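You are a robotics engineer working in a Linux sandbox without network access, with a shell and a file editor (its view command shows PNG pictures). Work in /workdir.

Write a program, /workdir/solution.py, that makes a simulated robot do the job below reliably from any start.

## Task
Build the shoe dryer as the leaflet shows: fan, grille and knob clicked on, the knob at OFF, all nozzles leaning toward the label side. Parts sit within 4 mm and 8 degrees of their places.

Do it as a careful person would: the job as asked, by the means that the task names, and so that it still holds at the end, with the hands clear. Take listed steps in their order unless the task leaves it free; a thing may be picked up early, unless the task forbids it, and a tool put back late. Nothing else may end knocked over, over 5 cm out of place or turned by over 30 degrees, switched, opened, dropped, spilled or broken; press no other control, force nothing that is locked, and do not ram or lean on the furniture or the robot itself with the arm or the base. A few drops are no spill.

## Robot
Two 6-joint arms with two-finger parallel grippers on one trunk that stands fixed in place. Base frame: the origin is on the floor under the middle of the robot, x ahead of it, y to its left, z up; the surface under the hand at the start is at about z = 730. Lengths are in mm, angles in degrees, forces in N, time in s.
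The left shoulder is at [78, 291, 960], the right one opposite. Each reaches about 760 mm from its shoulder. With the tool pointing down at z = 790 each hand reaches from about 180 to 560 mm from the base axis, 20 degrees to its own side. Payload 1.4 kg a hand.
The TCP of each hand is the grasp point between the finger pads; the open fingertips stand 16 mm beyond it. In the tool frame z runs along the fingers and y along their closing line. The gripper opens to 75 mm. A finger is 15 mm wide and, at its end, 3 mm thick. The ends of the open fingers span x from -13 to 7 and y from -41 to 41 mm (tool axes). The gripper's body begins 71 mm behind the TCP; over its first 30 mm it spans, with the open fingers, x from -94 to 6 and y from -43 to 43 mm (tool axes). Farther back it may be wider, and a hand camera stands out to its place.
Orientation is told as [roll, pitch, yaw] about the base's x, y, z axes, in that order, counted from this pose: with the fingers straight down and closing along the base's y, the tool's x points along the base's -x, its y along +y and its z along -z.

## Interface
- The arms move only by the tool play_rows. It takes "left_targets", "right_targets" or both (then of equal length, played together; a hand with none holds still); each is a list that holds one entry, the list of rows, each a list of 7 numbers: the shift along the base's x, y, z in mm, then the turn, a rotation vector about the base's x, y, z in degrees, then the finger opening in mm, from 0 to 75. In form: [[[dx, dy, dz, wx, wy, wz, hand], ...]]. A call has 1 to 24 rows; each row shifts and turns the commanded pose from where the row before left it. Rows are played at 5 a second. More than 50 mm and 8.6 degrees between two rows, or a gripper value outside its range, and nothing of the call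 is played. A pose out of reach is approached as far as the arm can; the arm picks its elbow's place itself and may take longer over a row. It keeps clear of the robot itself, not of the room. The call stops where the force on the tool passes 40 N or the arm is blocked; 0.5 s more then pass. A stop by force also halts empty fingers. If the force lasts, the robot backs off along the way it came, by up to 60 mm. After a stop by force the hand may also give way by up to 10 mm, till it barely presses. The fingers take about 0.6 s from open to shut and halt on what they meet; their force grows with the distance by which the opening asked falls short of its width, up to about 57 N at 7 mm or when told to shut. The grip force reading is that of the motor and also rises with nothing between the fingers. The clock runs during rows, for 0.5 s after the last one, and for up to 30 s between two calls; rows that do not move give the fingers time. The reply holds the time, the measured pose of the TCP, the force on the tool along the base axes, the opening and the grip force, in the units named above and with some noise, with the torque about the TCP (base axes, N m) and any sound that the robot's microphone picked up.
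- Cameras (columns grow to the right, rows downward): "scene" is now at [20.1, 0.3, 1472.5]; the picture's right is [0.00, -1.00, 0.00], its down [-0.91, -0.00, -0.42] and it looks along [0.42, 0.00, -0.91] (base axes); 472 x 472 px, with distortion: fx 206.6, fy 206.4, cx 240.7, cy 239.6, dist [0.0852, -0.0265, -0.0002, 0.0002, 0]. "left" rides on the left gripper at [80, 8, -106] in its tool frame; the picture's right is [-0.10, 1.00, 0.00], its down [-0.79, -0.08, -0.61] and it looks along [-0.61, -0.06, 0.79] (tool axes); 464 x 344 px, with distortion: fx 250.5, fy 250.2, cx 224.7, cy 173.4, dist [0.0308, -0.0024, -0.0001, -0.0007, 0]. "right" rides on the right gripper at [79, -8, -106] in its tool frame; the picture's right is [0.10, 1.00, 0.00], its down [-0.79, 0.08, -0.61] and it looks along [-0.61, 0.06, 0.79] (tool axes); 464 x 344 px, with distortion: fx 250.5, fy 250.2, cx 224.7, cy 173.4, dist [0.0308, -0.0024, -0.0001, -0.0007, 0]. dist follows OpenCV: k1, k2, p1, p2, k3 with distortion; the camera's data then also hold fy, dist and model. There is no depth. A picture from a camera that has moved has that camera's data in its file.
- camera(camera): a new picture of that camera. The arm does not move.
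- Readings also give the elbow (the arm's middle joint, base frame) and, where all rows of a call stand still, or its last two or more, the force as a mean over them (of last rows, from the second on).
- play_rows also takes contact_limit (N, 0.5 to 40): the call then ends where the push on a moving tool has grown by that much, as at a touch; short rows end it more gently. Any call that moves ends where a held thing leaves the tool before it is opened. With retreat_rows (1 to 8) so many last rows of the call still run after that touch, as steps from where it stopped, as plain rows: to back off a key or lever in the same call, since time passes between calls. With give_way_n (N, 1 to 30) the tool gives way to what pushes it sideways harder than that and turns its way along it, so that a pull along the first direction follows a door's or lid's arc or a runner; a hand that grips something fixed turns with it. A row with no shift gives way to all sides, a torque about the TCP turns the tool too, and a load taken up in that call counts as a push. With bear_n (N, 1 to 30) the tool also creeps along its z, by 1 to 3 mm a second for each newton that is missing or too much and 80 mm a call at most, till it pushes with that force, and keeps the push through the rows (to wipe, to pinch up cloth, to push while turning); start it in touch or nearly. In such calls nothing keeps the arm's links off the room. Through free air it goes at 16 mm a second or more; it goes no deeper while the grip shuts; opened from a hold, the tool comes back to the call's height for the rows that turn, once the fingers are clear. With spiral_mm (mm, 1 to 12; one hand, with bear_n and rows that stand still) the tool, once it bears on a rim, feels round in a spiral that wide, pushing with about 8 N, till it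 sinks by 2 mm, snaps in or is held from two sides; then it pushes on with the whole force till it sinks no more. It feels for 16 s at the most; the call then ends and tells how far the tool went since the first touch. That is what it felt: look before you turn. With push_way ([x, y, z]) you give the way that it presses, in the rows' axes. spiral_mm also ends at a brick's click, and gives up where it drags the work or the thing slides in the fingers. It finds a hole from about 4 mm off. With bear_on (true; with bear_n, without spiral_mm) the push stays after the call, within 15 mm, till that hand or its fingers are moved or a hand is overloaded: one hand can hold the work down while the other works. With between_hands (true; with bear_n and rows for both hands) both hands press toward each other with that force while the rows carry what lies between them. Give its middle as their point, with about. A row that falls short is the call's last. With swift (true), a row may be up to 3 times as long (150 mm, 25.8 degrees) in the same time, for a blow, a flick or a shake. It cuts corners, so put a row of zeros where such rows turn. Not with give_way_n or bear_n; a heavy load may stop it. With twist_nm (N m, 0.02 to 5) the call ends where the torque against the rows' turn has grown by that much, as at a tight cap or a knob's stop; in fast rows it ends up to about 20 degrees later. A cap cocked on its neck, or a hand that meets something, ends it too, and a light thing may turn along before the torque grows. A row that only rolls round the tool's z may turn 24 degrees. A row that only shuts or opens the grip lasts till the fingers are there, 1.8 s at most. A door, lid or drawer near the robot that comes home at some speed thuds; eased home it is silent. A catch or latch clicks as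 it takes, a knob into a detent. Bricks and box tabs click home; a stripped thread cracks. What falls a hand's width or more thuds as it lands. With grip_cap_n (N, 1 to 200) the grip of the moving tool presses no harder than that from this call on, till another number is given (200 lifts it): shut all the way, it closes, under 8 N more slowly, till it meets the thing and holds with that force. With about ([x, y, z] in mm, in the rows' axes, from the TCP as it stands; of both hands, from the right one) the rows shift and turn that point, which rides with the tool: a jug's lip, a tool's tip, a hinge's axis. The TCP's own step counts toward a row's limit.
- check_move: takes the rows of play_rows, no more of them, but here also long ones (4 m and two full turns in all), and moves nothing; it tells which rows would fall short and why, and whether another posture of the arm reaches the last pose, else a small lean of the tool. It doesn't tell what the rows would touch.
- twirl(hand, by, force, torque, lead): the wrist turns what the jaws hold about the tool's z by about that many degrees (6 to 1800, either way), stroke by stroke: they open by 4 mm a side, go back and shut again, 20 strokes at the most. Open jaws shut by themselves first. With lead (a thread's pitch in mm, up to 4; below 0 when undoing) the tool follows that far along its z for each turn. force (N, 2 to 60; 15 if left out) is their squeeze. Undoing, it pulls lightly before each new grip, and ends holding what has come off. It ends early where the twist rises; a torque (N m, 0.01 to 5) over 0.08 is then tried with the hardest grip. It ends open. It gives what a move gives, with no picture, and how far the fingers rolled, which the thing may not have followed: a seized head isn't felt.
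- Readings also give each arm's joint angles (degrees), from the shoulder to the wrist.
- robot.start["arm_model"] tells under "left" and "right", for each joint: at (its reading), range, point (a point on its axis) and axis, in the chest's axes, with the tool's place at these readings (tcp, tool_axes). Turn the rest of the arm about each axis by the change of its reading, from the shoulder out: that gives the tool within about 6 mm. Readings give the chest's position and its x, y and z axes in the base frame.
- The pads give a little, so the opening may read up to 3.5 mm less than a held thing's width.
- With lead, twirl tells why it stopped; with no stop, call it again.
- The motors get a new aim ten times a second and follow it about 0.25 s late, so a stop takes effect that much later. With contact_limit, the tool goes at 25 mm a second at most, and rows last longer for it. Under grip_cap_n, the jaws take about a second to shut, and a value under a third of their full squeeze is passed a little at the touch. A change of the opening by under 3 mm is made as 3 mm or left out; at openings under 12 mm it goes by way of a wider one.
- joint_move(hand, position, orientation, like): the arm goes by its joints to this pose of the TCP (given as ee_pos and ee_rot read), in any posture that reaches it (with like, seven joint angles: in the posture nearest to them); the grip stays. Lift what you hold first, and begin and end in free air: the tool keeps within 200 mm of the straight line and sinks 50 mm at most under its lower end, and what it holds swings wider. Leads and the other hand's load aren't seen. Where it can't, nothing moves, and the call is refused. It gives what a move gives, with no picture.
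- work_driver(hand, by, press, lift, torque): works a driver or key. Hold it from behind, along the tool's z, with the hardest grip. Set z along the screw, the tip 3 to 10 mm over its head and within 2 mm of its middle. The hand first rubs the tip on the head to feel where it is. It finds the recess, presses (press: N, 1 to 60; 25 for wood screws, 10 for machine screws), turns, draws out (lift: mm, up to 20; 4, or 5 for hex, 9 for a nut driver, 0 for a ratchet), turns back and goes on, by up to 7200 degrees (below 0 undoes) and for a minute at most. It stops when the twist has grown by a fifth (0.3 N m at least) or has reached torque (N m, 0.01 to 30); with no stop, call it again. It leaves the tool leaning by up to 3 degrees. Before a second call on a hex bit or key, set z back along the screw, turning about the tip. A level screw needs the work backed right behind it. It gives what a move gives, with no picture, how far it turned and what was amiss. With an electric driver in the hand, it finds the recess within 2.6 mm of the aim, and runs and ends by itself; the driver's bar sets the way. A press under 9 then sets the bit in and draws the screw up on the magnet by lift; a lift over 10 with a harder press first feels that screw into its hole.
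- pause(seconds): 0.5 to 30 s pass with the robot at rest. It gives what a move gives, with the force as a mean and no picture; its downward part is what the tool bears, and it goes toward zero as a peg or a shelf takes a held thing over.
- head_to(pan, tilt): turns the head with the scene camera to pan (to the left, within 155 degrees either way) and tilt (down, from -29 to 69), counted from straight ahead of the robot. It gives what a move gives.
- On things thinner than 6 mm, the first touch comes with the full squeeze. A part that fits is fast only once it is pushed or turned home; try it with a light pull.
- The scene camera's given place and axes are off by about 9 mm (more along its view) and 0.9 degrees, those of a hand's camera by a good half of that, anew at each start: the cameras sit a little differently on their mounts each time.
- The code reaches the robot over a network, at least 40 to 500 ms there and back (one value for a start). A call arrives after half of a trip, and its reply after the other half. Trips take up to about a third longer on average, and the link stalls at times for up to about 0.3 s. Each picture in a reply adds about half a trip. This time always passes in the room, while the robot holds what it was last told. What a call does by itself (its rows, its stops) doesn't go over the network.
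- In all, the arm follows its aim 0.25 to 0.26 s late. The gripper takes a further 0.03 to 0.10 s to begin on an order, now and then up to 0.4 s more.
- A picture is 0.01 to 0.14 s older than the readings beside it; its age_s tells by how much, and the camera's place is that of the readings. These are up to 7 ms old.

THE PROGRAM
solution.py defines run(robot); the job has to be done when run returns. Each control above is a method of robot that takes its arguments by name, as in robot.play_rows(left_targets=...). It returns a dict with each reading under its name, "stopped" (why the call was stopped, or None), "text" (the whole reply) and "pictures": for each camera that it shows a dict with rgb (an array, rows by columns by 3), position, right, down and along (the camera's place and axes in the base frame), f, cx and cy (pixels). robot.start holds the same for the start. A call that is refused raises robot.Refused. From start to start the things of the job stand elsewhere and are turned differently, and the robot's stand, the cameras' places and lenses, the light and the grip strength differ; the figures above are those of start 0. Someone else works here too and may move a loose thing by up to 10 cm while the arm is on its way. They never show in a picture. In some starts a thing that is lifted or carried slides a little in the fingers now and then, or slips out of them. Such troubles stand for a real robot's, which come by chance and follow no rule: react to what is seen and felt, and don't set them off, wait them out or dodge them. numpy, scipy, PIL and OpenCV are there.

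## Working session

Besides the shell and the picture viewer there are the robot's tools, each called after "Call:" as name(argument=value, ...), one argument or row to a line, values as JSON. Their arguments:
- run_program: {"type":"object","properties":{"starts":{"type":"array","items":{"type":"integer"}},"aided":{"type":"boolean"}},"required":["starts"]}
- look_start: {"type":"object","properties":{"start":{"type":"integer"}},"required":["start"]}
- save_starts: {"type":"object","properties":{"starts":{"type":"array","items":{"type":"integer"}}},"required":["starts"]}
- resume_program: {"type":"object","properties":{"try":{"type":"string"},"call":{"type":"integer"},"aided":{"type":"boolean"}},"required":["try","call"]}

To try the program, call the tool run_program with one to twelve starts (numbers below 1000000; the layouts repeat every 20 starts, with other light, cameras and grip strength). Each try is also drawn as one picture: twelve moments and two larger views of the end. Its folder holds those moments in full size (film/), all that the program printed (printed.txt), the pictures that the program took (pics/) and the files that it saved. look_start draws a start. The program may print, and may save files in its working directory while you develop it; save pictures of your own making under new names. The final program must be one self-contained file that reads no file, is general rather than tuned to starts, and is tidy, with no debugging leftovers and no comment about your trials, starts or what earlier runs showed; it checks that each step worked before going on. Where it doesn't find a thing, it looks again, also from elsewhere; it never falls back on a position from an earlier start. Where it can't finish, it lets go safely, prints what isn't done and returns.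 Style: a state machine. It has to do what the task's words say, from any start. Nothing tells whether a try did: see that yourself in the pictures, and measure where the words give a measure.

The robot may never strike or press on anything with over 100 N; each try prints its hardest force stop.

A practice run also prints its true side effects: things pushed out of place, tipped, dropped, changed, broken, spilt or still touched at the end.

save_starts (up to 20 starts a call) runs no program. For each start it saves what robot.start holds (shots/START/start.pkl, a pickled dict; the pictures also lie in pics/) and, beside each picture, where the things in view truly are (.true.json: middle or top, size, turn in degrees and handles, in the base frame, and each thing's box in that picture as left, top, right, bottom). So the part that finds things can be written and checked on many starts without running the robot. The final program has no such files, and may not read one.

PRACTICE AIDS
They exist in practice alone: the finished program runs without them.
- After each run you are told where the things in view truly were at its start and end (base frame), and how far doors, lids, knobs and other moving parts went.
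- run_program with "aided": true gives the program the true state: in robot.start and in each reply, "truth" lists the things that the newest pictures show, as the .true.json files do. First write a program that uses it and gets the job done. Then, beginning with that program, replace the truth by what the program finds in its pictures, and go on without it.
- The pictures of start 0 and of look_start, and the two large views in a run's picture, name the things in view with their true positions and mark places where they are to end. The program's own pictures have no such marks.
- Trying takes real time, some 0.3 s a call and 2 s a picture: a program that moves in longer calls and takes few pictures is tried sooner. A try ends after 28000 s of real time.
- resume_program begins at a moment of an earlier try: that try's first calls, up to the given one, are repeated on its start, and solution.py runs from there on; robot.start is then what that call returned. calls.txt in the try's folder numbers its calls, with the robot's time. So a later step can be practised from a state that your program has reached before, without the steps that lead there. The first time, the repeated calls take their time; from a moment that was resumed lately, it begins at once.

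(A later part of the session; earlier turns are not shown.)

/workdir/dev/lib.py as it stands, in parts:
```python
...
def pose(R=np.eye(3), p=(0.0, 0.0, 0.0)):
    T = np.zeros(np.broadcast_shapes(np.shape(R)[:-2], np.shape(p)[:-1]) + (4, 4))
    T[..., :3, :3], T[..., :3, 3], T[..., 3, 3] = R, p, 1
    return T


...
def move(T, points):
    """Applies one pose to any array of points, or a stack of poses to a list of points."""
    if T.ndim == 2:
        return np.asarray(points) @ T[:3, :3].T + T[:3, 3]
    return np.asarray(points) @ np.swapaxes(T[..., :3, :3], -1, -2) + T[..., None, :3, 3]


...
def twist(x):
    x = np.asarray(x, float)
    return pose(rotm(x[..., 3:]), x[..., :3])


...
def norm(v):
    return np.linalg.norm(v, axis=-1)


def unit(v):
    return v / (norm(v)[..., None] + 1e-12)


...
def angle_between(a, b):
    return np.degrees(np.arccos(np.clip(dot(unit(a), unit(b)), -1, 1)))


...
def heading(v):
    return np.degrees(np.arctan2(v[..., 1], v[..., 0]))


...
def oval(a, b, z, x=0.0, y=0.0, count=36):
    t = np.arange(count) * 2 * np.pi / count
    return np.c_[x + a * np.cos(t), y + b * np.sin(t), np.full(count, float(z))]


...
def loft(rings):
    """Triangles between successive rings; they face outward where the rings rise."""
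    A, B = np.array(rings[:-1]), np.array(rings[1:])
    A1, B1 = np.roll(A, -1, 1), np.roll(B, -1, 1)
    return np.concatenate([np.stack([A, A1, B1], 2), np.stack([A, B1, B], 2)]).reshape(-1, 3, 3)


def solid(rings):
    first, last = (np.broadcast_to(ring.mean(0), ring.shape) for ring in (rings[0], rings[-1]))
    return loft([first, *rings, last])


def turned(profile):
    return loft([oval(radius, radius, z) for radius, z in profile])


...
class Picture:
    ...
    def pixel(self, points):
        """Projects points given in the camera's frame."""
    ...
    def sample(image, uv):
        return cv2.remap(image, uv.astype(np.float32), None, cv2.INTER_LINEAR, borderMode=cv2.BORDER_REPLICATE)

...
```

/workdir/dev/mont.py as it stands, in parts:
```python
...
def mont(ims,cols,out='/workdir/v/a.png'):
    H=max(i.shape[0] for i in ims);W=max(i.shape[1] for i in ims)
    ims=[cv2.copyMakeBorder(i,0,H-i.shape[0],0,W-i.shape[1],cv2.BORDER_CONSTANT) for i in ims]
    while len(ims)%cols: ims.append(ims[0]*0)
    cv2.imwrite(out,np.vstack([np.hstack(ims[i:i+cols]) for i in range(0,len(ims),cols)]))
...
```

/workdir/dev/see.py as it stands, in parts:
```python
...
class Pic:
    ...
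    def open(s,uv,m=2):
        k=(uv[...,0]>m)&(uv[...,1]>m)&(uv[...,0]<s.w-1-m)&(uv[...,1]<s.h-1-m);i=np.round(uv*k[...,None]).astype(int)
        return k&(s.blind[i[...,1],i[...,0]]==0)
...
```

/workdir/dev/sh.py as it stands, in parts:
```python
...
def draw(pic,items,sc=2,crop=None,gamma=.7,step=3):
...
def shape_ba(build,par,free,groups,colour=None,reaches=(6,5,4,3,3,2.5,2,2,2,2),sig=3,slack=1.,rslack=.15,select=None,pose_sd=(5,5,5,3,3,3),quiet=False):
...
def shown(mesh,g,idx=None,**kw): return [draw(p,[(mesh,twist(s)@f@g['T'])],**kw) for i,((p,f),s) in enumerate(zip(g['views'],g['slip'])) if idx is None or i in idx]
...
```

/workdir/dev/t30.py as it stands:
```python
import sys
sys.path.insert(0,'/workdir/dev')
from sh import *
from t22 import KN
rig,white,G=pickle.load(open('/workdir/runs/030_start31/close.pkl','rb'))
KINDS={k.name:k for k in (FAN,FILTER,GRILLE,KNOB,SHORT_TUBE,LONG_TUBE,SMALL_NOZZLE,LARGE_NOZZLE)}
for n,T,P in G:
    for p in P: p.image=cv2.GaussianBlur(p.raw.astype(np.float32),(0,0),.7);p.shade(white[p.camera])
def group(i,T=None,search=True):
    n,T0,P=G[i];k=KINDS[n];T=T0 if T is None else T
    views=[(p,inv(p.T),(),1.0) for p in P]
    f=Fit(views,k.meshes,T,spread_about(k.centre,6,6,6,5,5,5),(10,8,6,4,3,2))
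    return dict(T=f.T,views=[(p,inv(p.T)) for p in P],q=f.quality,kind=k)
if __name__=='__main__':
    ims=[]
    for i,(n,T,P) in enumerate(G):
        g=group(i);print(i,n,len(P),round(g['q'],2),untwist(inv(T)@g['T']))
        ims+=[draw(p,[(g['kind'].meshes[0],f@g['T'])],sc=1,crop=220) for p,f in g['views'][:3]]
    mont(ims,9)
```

View /workdir/v/a.png

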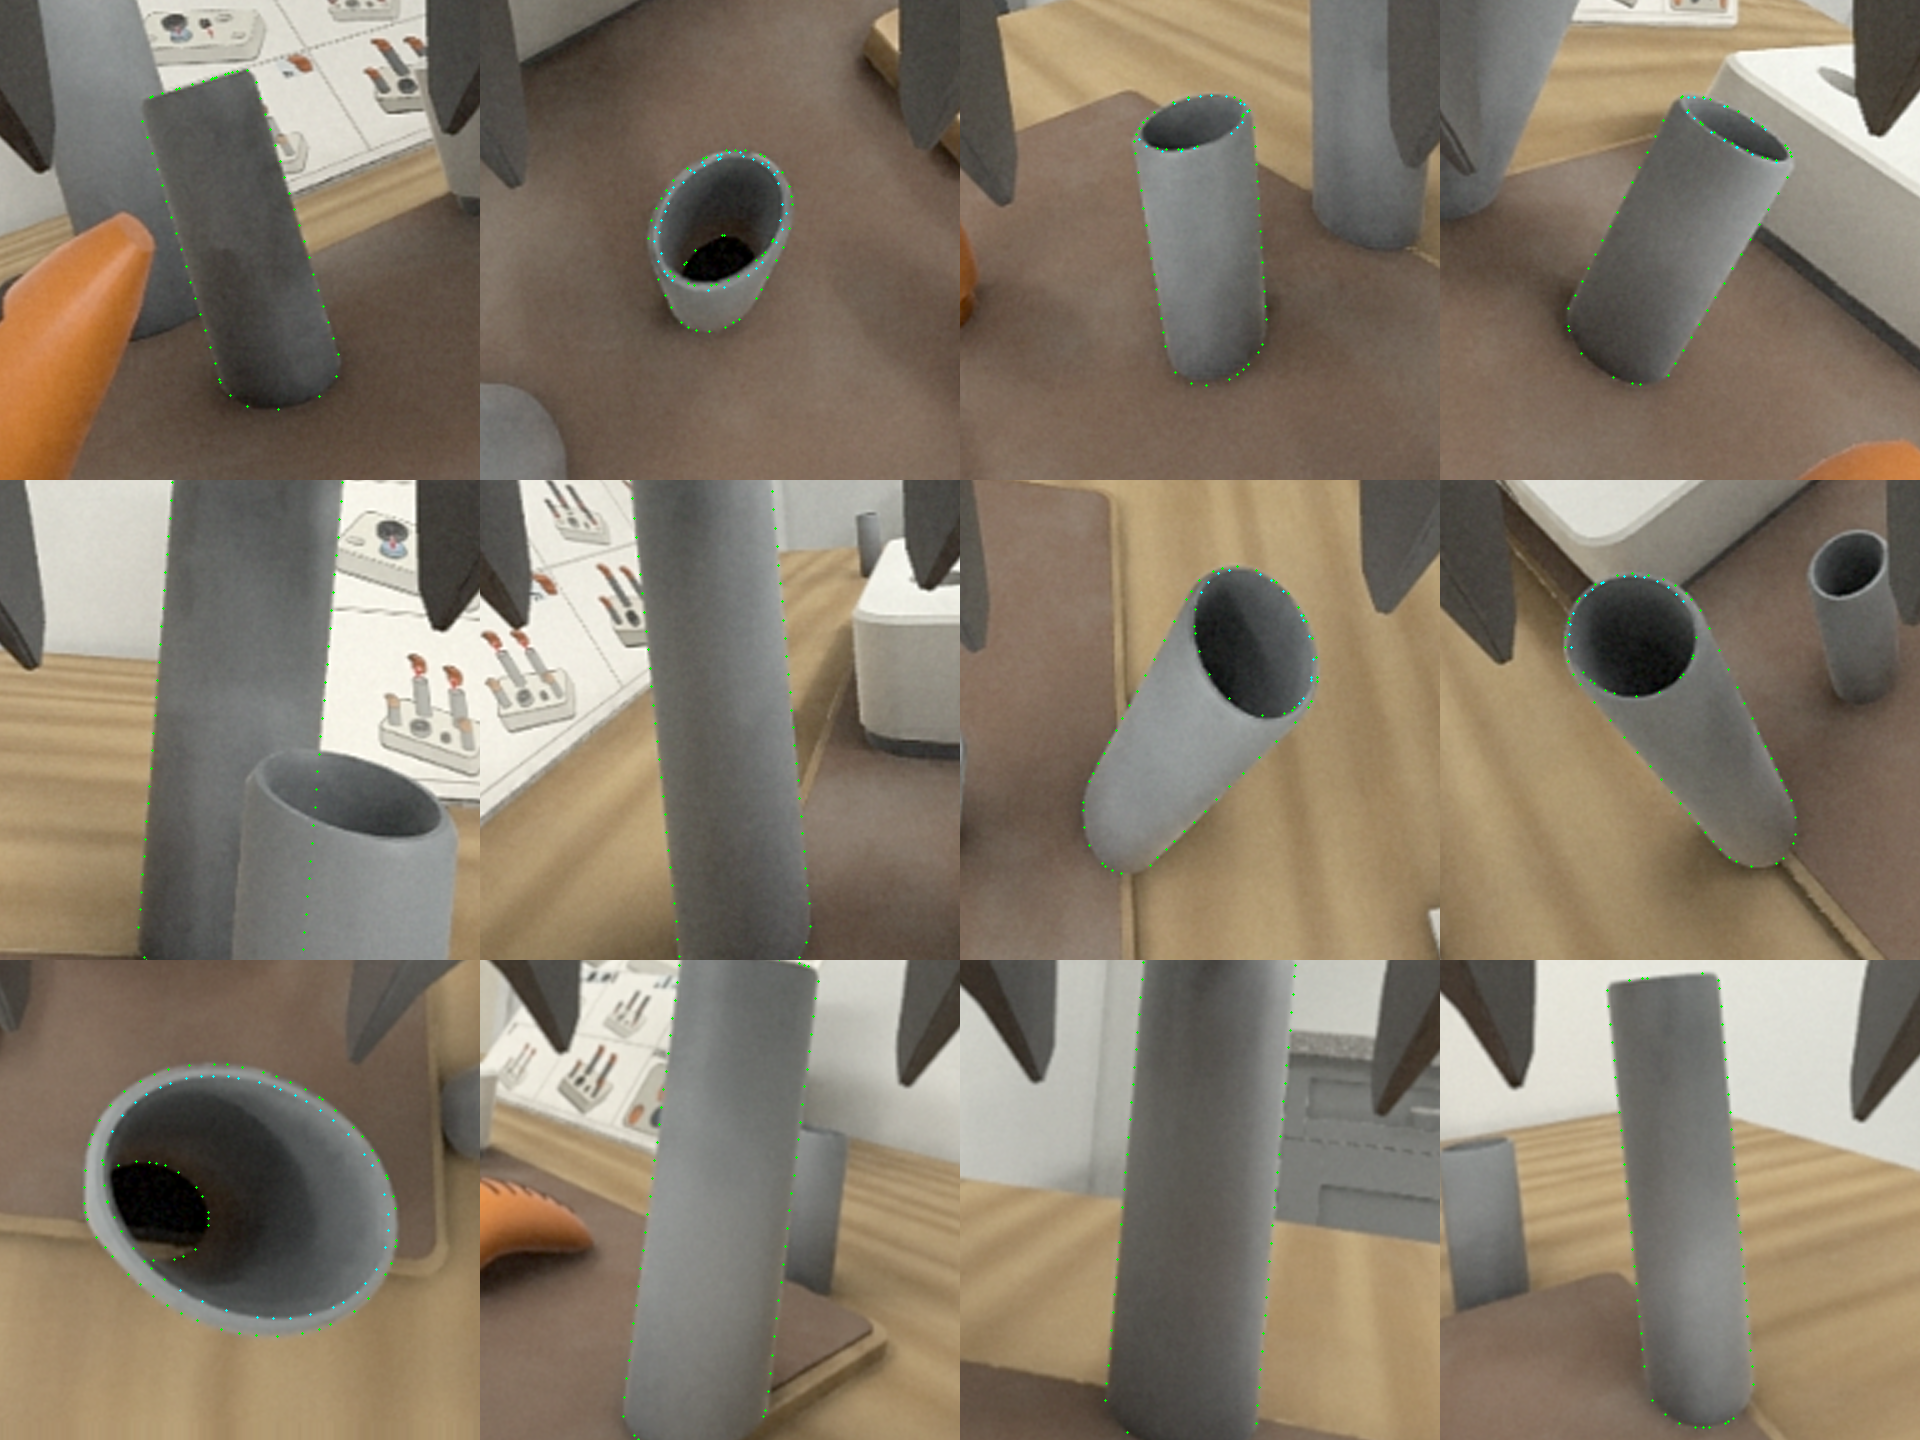

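```bash
cd /workdir; cat > dev/t32.py <<'E'
from t30 import *
def tube(p):
    a,b,h,w,c,d=p['a'],p['b'],p['h'],p['w'],p['c'],p['d']
    prof=[(w,0),(p['c0'],0),(0,p['d0']),(0,h-d),(c,h),(w,h),(w,0)]
    return [loft([oval(a-wall,b-wall,z) for wall,z in prof])]
for idx,par in (([1],dict(a=16.7,b=13.2,h=75,w=2.3,c=1.4,d=2.5,c0=1.4,d0=2.5)),([4,6],dict(a=21.7,b=16.7,h=130,w=2.3,c=1.4,d=2.5,c0=1.4,d0=2.5))):
    gs=[group(i) for i in idx]
    m=shape_ba(tube,par,['a','b','w','c','d','c0','d0'],gs,'dark',reaches=(3,3,2.5,2,2,2,2,2),sig=dict(a=1,b=1,h=1,w=1,c=.7,d=2,c0=.7,d0=2),slack=1.5)
ims=[]
for i in (2,3,5,7):
    g=group(i);ims+=[draw(p,[(g['kind'].meshes[0],f@g['T'])],sc=2.3,crop=384,step=7) for p,f in g['views'][1:6]]
mont(ims,5)
E
python3 dev/t32.py
```

```text
med 0.126 a=17.07(0.09) b=13.52(0.08) w=2.42(0.06) c=2.32(0.16) d=2.28(0.19) c0=1.16(0.32) d0=2.56(0.59)
med 0.164 a=21.92(0.05) b=16.90(0.05) w=2.30(0.03) c=2.05(0.10) d=2.28(0.12) c0=1.08(0.25) d0=2.47(0.44)
```

View /workdir/v/a.png

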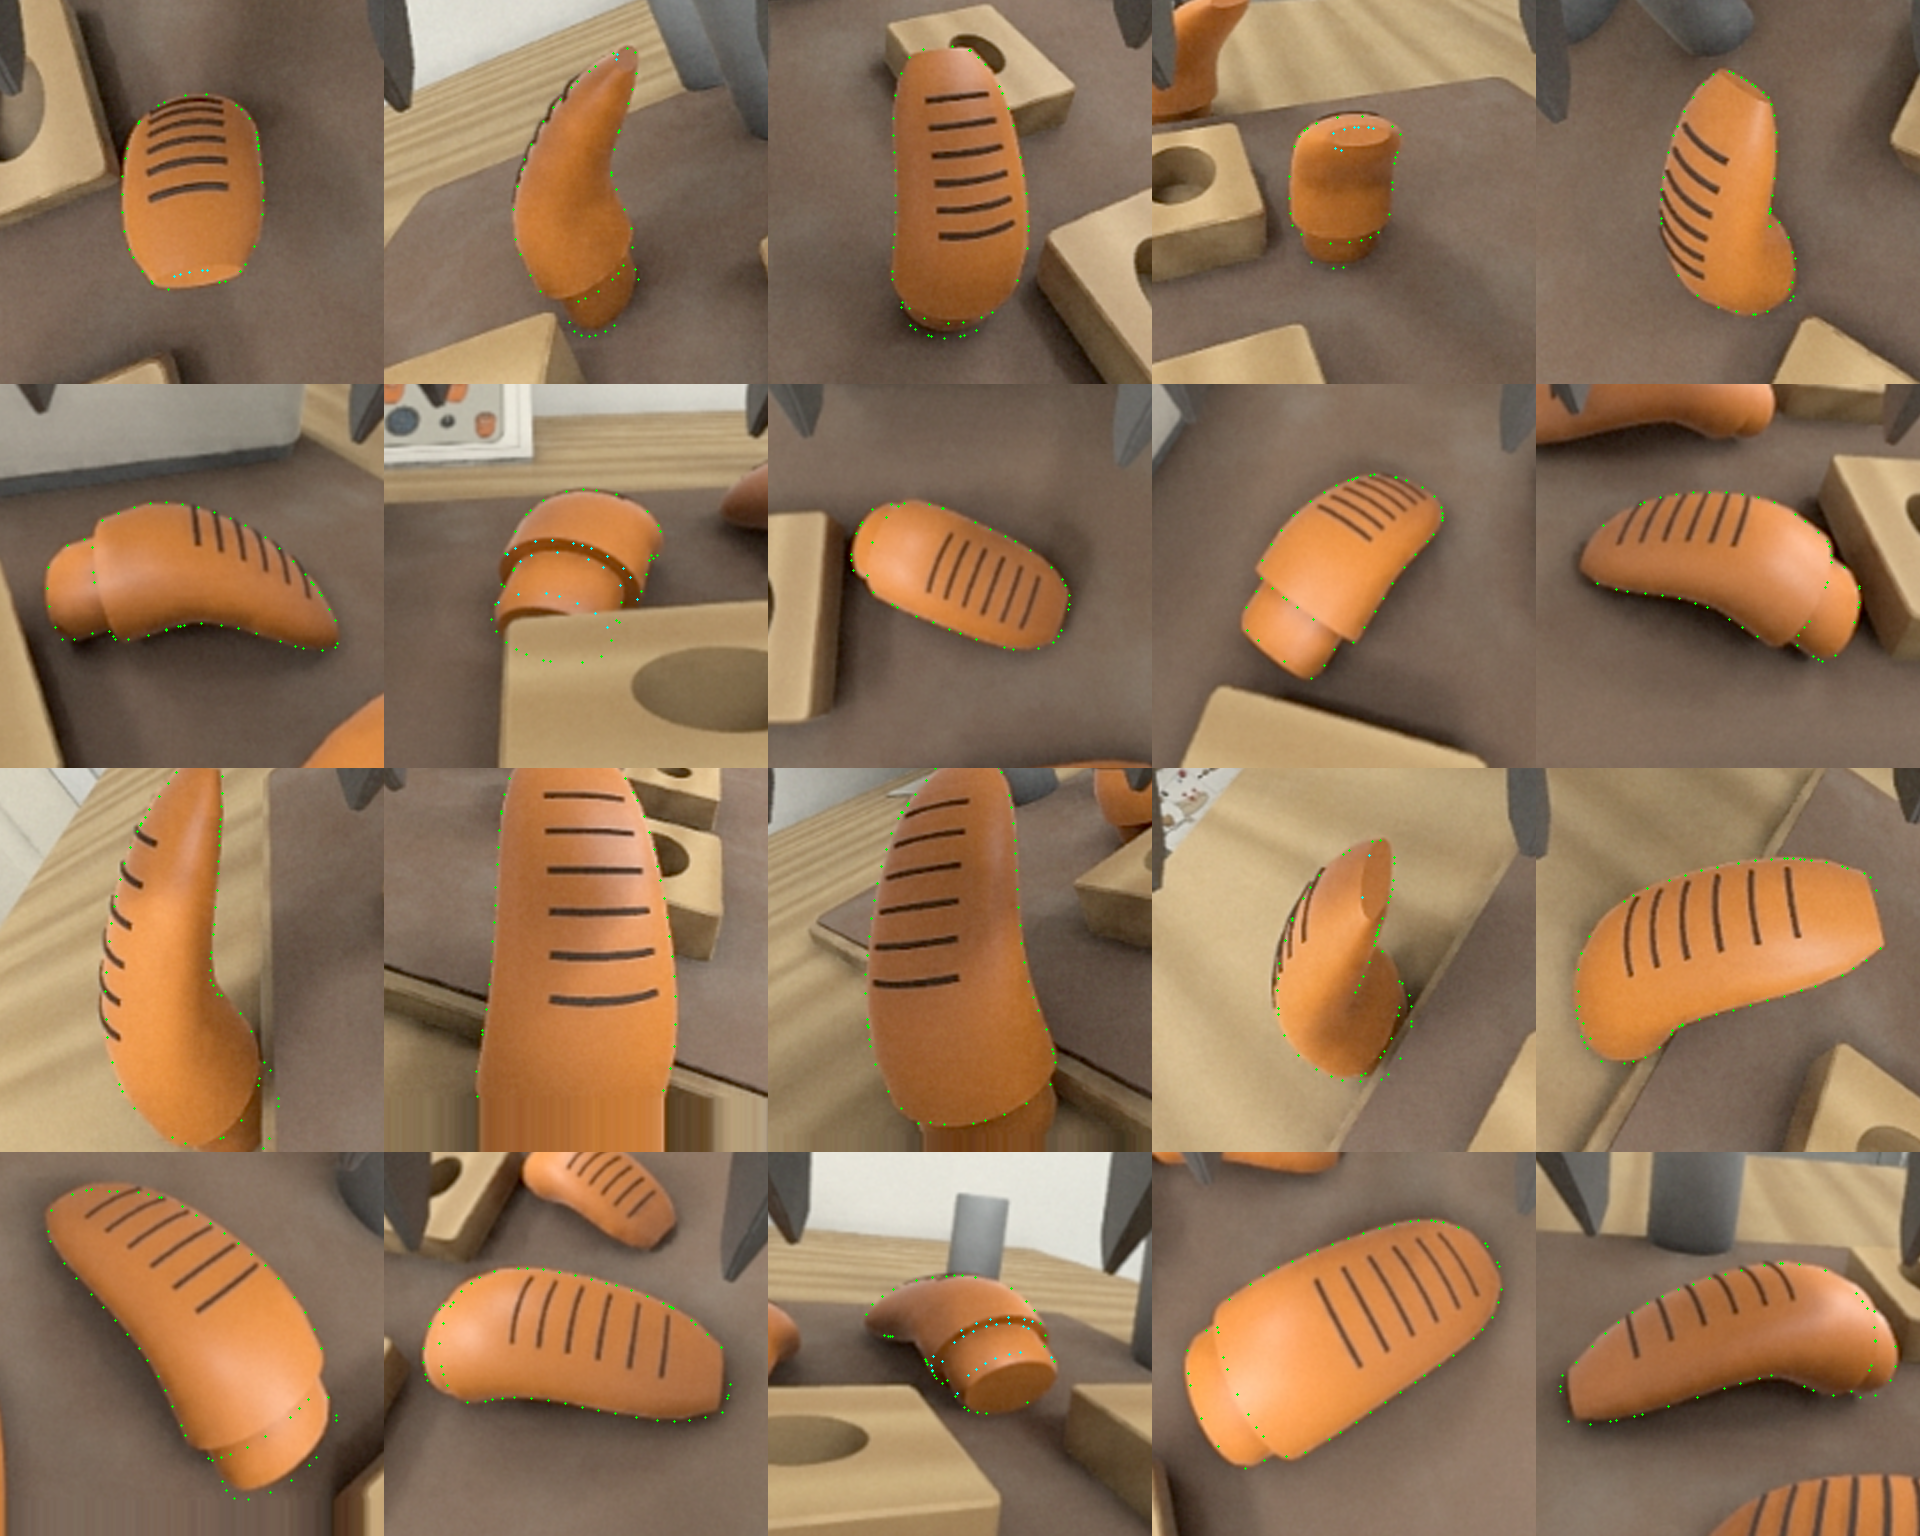

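```bash
cd /workdir; cat > dev/t33.py <<'E'
from t30 import *
NS=6
def noz(p):
    sec=[(p.get(f'y{i}',0),p[f'z{i}'],p[f'a{i}'],p[f'b{i}'],p.get(f't{i}',0)) for i in range(NS)]
    rows=CubicSpline(np.arange(NS),sec)(np.linspace(0,NS-1,16))
    rings=[oval(p['sa']-c,p['sb']-c,z,count=32) for c,z in ((p['sc'],0),(0,p['sd']),(0,rows[0,1]))]
    rings+=[oval(a,b,0,count=32)@rx(t).T+[0,y,z] for y,z,a,b,t in rows]
    return [solid(rings)]
old={'small':[(0,14,16.9,13.4,0),(-0.17,24.59,17.21,13.96,10.23),(-3.06,34,16.76,12.06,16.97),(-11.36,44.57,16.09,9.77,40.65),(-21.18,52.46,14.77,7.24,50.76),(-28.42,57.54,11.36,4.56,57.08),(-32.17,59.55,7.96,3.1,64.49)],
'large':[(0,14,21.9,16.8,0),(0.95,24.92,22.21,16.75,8.46),(-3.98,39.22,21.69,13.29,17.41),(-16.93,53.9,20.92,11.83,37.62),(-29.19,64.76,19.46,9.68,50.44),(-38.97,71.27,16.51,6.18,57.45),(-47.86,77.43,10.5,3.94,66.06)]}
ims=[];out={}
for name,idx,sp in (('small',(2,3),(13.3,9.8)),('large',(5,7),(18.3,13.3))):
    S=np.array(old[name],float);s=np.r_[0,np.cumsum(norm(np.diff(S[:,:2],axis=0)))];S=CubicSpline(s,S)(np.linspace(0,s[-1],NS))
    par=dict(sa=sp[0],sb=sp[1],sc=1.,sd=2.)
    for i,r in enumerate(S):
        for k,v in zip('yzabt',r):
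            if i or k in 'zab': par[f'{k}{i}']=float(v)
    gs=[group(i) for i in idx]
    T=gs[0]['T'];T=pose(rz(heading(T[:3,0])),T[:3,3]);gs[0]['T']=T;gs[0]['sd']=(5,5,5,.15,.15,3)
    gs[1]['views']=[v for j,v in enumerate(gs[1]['views']) if not (name=='small' and j==2)]
    sig={k:(4 if k[0]=='t' else 1.5) for k in par}
    for rep in range(2):
        m=shape_ba(noz,par,list(par),gs,'orange',reaches=(5,4,4,3,3,2.5,2,2,2,2),sig=sig,slack=.7,quiet=not rep)
    for g in gs:
        print(g['T'][:3,3],angle_between(g['T'][:3,2],UP),move(g['T'],m.verts)[:,2].min(),np.ptp(m.verts,axis=0));ims+=shown(m,g,idx=(0,1,2,3,5),sc=2.3,crop=384,step=7)
    out[name]=par
pickle.dump(out,open('/workdir/dev/noz2.pkl','wb'))
mont(ims,5)
E
python3 dev/t33.py
```

```text
med 0.142 sa=13.30(0.06) sb=9.91(0.08) sc=1.90(0.10) sd=3.56(0.19) z0=14.06(0.07) a0=17.02(0.07) b0=13.55(0.08) y1=-0.25(0.10) z1=26.01(0.54) a1=17.10(0.06) b1=13.47(0.11) t1=12.29(2.38) y2=-4.18(0.25) z2=36.42(0.38) a2=16.66(0.06) b2=11.40(0.16) t2=16.10(2.26) y3=-13.92(0.43) z3=46.82(0.40) a3=15.99(0.07) b3=9.24(0.14) t3=37.01(3.14) y4=-23.55(0.38) z4=54.31(0.31) a4=14.09(0.16) b4=6.64(0.16) t4=50.84(3.62) y5=-32.12(0.15) z5=60.03(0.17) a5=8.31(0.13) b5=2.79(0.07) t5=55.65(1.44)
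[445.72 225.13 740.34] 0.11787818063949726 740.3206123566406 [34.31 47.51 62.34]
[ 434.95 -286.65  747.88] 65.91584753844457 740.2847827227121 [34.31 47.51 62.34]
med 0.142 sa=18.38(0.06) sb=13.38(0.08) sc=1.80(0.07) sd=3.27(0.16) z0=14.06(0.05) a0=22.10(0.06) b0=17.09(0.08) y1=-1.27(0.15) z1=30.78(0.44) a1=22.03(0.05) b1=16.32(0.10) t1=12.82(1.83) y2=-8.35(0.32) z2=44.07(0.41) a2=21.44(0.05) b2=13.62(0.18) t2=20.68(2.27) y3=-20.69(0.50) z3=56.63(0.44) a3=20.74(0.06) b3=11.21(0.13) t3=43.44(3.22) y4=-34.45(0.39) z4=67.49(0.32) a4=18.58(0.13) b4=8.50(0.12) t4=49.24(3.45) y5=-48.12(0.17) z5=77.10(0.20) a5=10.91(0.09) b5=3.44(0.07) t5=55.11(1.17)
[400.09 354.57 730.55] 0.07535251467896735 730.5278875821142 [44.35 67.36 79.92]
[ 439.77 -381.71  750.12] 61.86804611822882 739.8637632467347 [44.35 67.36 79.92]
```

View /workdir/v/a.png

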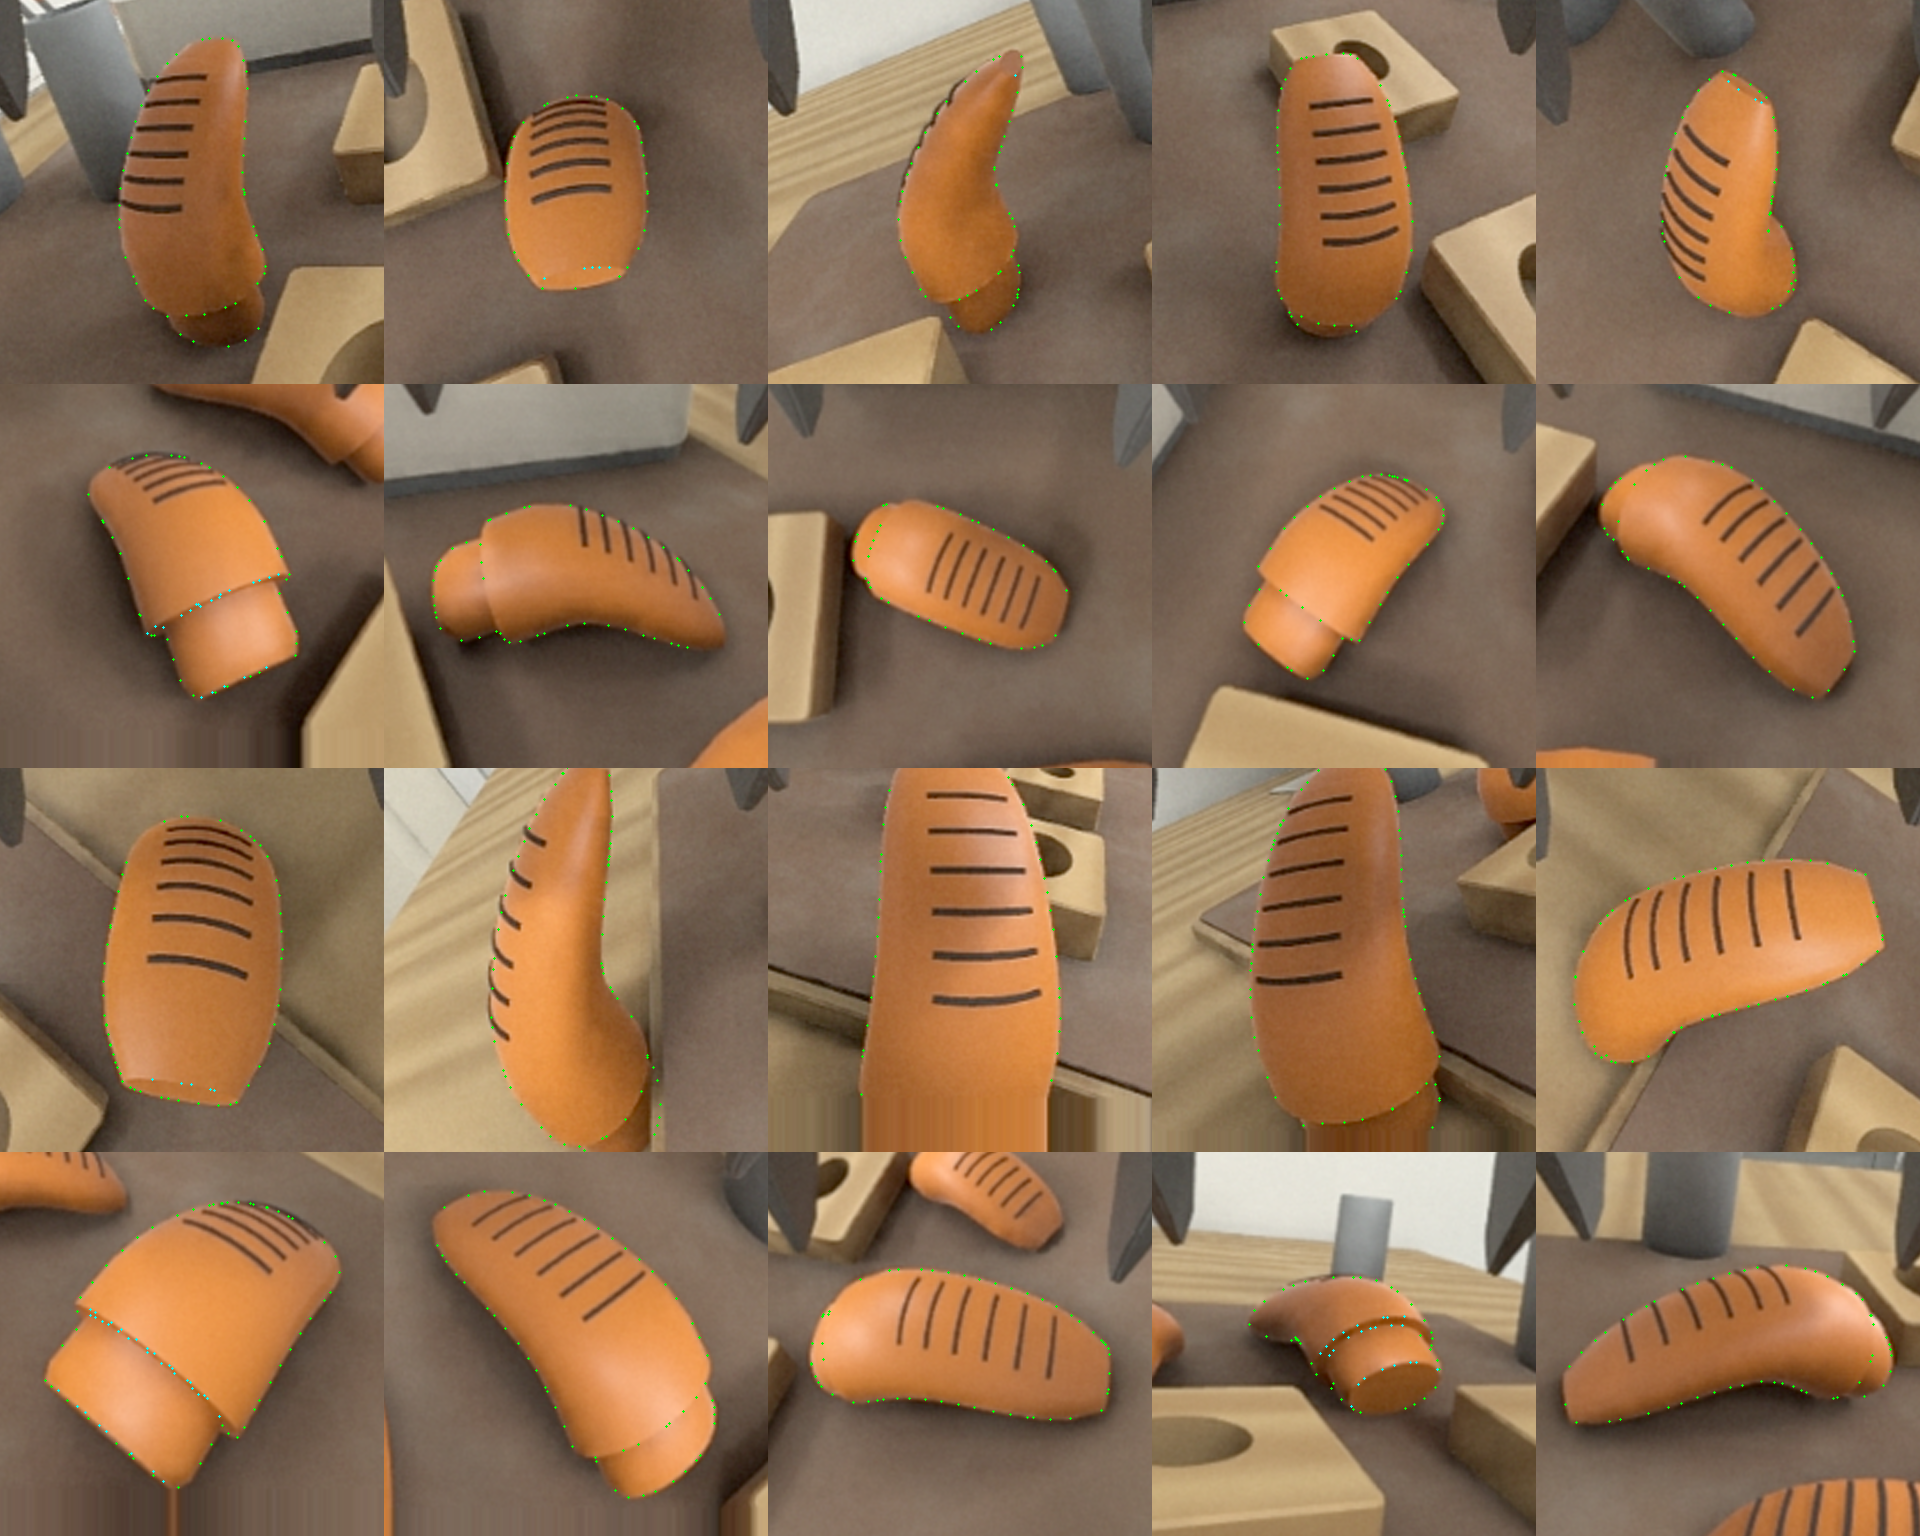

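```bash
cd /workdir; cat > dev/t34.py <<'E'
from t30 import *
def drumm(p): return [turned([(0,0),(p['r']-p.get('c0',0),0),(p['r'],p.get('d0',.01)),(p['r'],p['h']-p['d']),(p['r']-p['c'],p['h']),(0,p['h'])])]
ims=[]
for i,par,free,T in ((9,dict(r=28.5,h=19,c=1,d=1,c0=.3,d0=.5),'r h c d'.split(),pose(p=(337,-84,740))),(10,dict(r=13.3,h=17,c=1,d=1,c0=.3,d0=.5),'r h c d'.split(),None),(0,dict(r=22.2,h=15,c=.5,d=.5),'r h c d'.split(),None)):
    g=group(i,T);print(g['q'],g['T'][:3,3])
    m=shape_ba(drumm,par,free,[g],g['kind'].colour,reaches=(3,3,2.5,2,2,2,2,2),sig=dict(r=1,h=.3,c=1,d=1),slack=.7)
    ims+=shown(m,g,idx=(0,1,2,3,5),sc=4,crop=384,step=7)
g=group(8);ims+=[draw(p,[(g['kind'].meshes[0],f@g['T'])],sc=4.5,crop=384,step=9,gamma=.45) for p,f in g['views'][:5]]
mont(ims,5)
E
python3 dev/t34.py
```

```text
0.9015090630573817 [335.74 -84.44 741.22]
med 0.118 r=28.82(0.10) h=19.29(0.22) c=0.80(0.37) d=0.66(0.27)
0.8920736223134542 [ 329.63 -207.37  739.86]
med 0.23 r=13.07(0.05) h=17.09(0.29) c=1.00(1.00) d=-0.03(0.30)
0.9587912087912088 [289.23 -41.34 740.05]
med 0.133 r=22.30(0.09) h=14.60(0.23) c=1.45(0.25) d=1.75(0.27)
```

View /workdir/v/a.png

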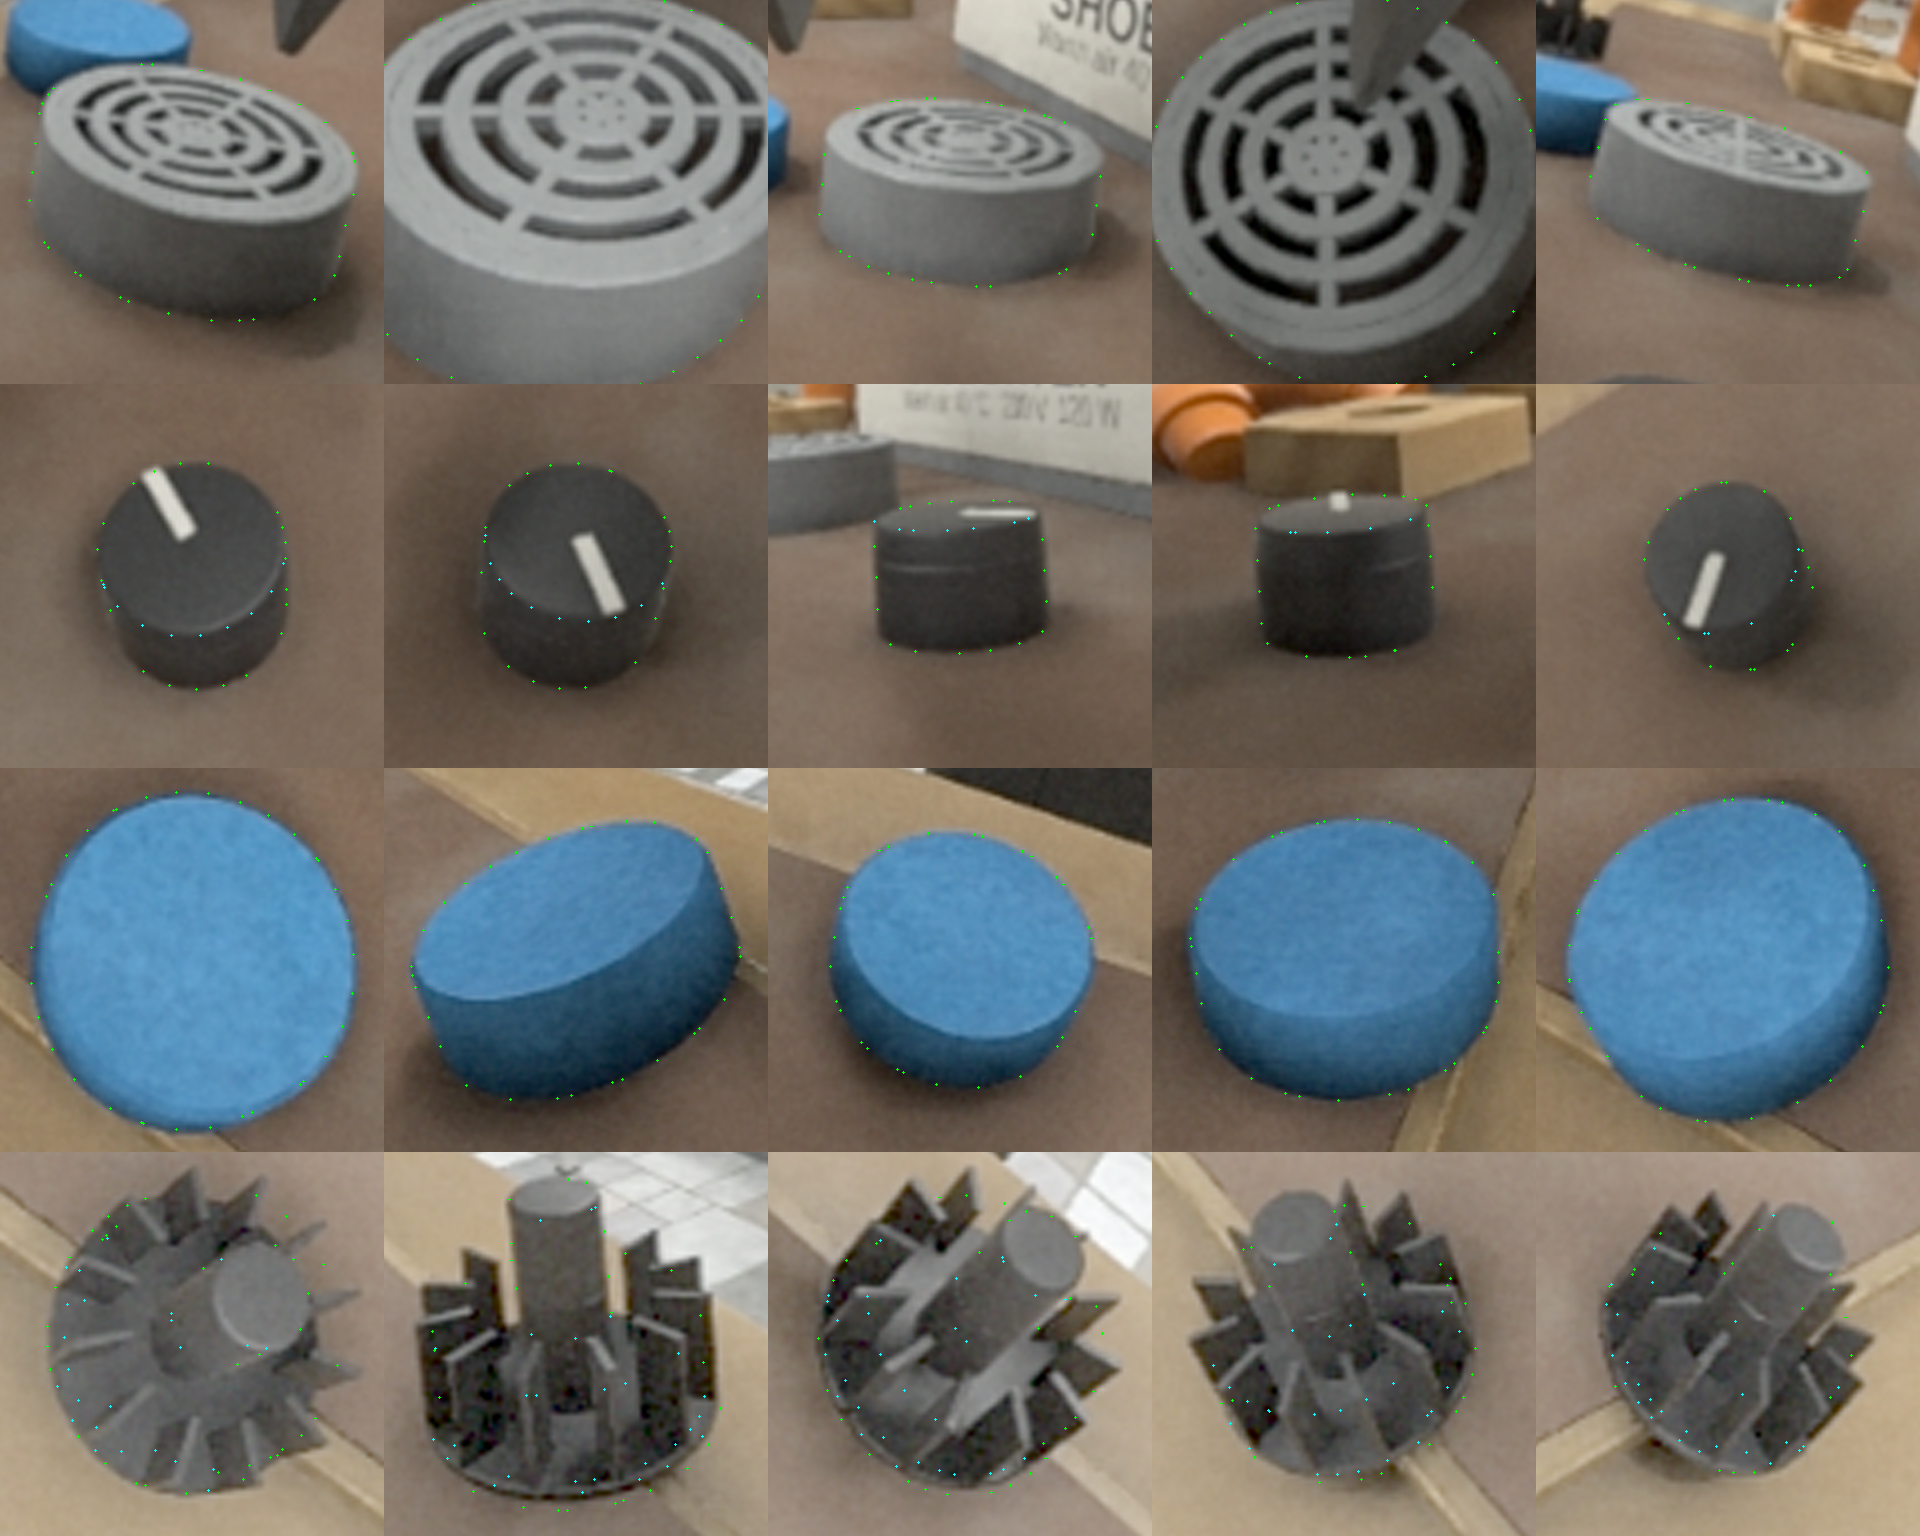

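```bash
cd /workdir; cat > dev/t35.py <<'E'
from t30 import *
def grille(p):
    h,t=p['h'],p['t'];prof=[(0,0),(p['r'],0),(p['r'],h-.7),(p['r']-.7,h)]
    for k in '012': prof+=[(p['o'+k],h),(p['o'+k],h-t),(p['i'+k],h-t),(p['i'+k],h)]
    return [turned(prof+[(0,h)])]
def knob(p): return [turned([(0,0),(p['r0'],0),(p['r1'],11),(p['r2'],p['h']),(0,p['h'])])]
def filt(p): return [turned([(0,0),(p['r0'],0),(p['r'],3),(p['r'],12),(p['r1'],p['h']),(0,p['h'])])]
def fan(p): return [turned([(0,0),(p['r'],0),(p['r'],p['t']),(17,p['t']+.1),(17,13),(p['hr'],13),(p['hr'],p['h']-p['c']),(p['hr']-p['c'],p['h']),(0,p['h'])])]
ims=[]
for i,b,par,free,T,sel in ((9,grille,dict(r=28.5,h=19,t=2.5,o0=23,i0=19.4,o1=16,i1=12.5,o2=9.3,i2=6),'r t o0 i0 o1 i1 o2 i2'.split(),pose(p=(337,-84,740)),None),
    (10,knob,dict(r0=13.3,r1=13.2,r2=12.8,h=16.7),'r0 r1 r2 h'.split(),None,None),(0,filt,dict(r0=21.5,r=22.3,r1=21.5,h=15),'r0 r r1 h'.split(),None,None),
    (8,fan,dict(r=18.8,t=2,hr=5.9,h=28.7,c=.5),'r hr h'.split(),None,lambda P,rim:(P[:,2]<1)|(P[:,2]>14))):
    g=group(i,T)
    m=shape_ba(b,par,free,[g],g['kind'].colour,reaches=(3,3,2.5,2,2,2,2,2,1.5,1.5),sig={k:.3 if k=='h' else 1 for k in free},slack=.7,select=sel);print(g['T'][:3,3],angle_between(g['T'][:3,2],UP))
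    ims+=shown(m,g,idx=(0,1,2,3,5),sc=4,crop=384,step=5)
    if i==10:
        for (p,f),s in zip(g['views'],g['slip']):
            T=twist(s)@f@g['T'];xy=np.stack(np.meshgrid(np.arange(-14,14,.2),np.arange(-14,14,.2)),-1);uv=p.pixel(move(T,np.dstack([xy,np.full(xy.shape[:2],17.)])))
            B=p.sample(p.bright,uv);w=(B>.55)&(norm(xy)<13.5);P=xy[w];d=unit(P.mean(0));print('line',heading(d).round(1),np.percentile(P@d,[1,99]),np.percentile(P@[-d[1],d[0]],[1,99]),B[w].mean(),np.median(B))
mont(ims,5)
E
python3 dev/t35.py
```

```text
med 0.186 r=29.00(0.08) t=0.07(0.03) o0=22.80(0.06) i0=19.75(0.05) o1=16.23(0.05) i1=13.16(0.05) o2=9.72(0.04) i2=6.56(0.05)
[336.07 -83.33 739.46] 0.522935462609657
med 0.185 r0=13.21(0.09) r1=13.28(0.09) r2=12.86(0.05) h=16.79(0.11)
[ 329.66 -207.37  740.13] 0.771588133718617
line 90.2 [ 1.2 13. ] [-1.44  1.39] 0.813106 0.22639677
line 93.0 [ 0.65 12.18] [-1.37  1.42] 0.73539466 0.20178017
line 100.1 [ 0.98 11.86] [-3.81  3.91] 0.6294052 0.36843413
line 91.5 [ 0.61 13.01] [-1.4   1.43] 0.68267393 0.3305664
line 94.7 [ 1.18 13.25] [-1.92  1.86] 0.8527881 0.2670177
line 90.2 [ 1.2 12.4] [-1.41  1.37] 0.7167479 0.24469015
med 0.146 r0=22.21(0.10) r=22.45(0.09) r1=21.44(0.07) h=14.30(0.12)
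[289.2  -41.19 741.26] 0.13789933623265777
med 0.202 r=18.78(0.11) hr=5.92(0.07) h=28.85(0.18)
[272.05  86.26 740.49] 0.6282426819269277
```

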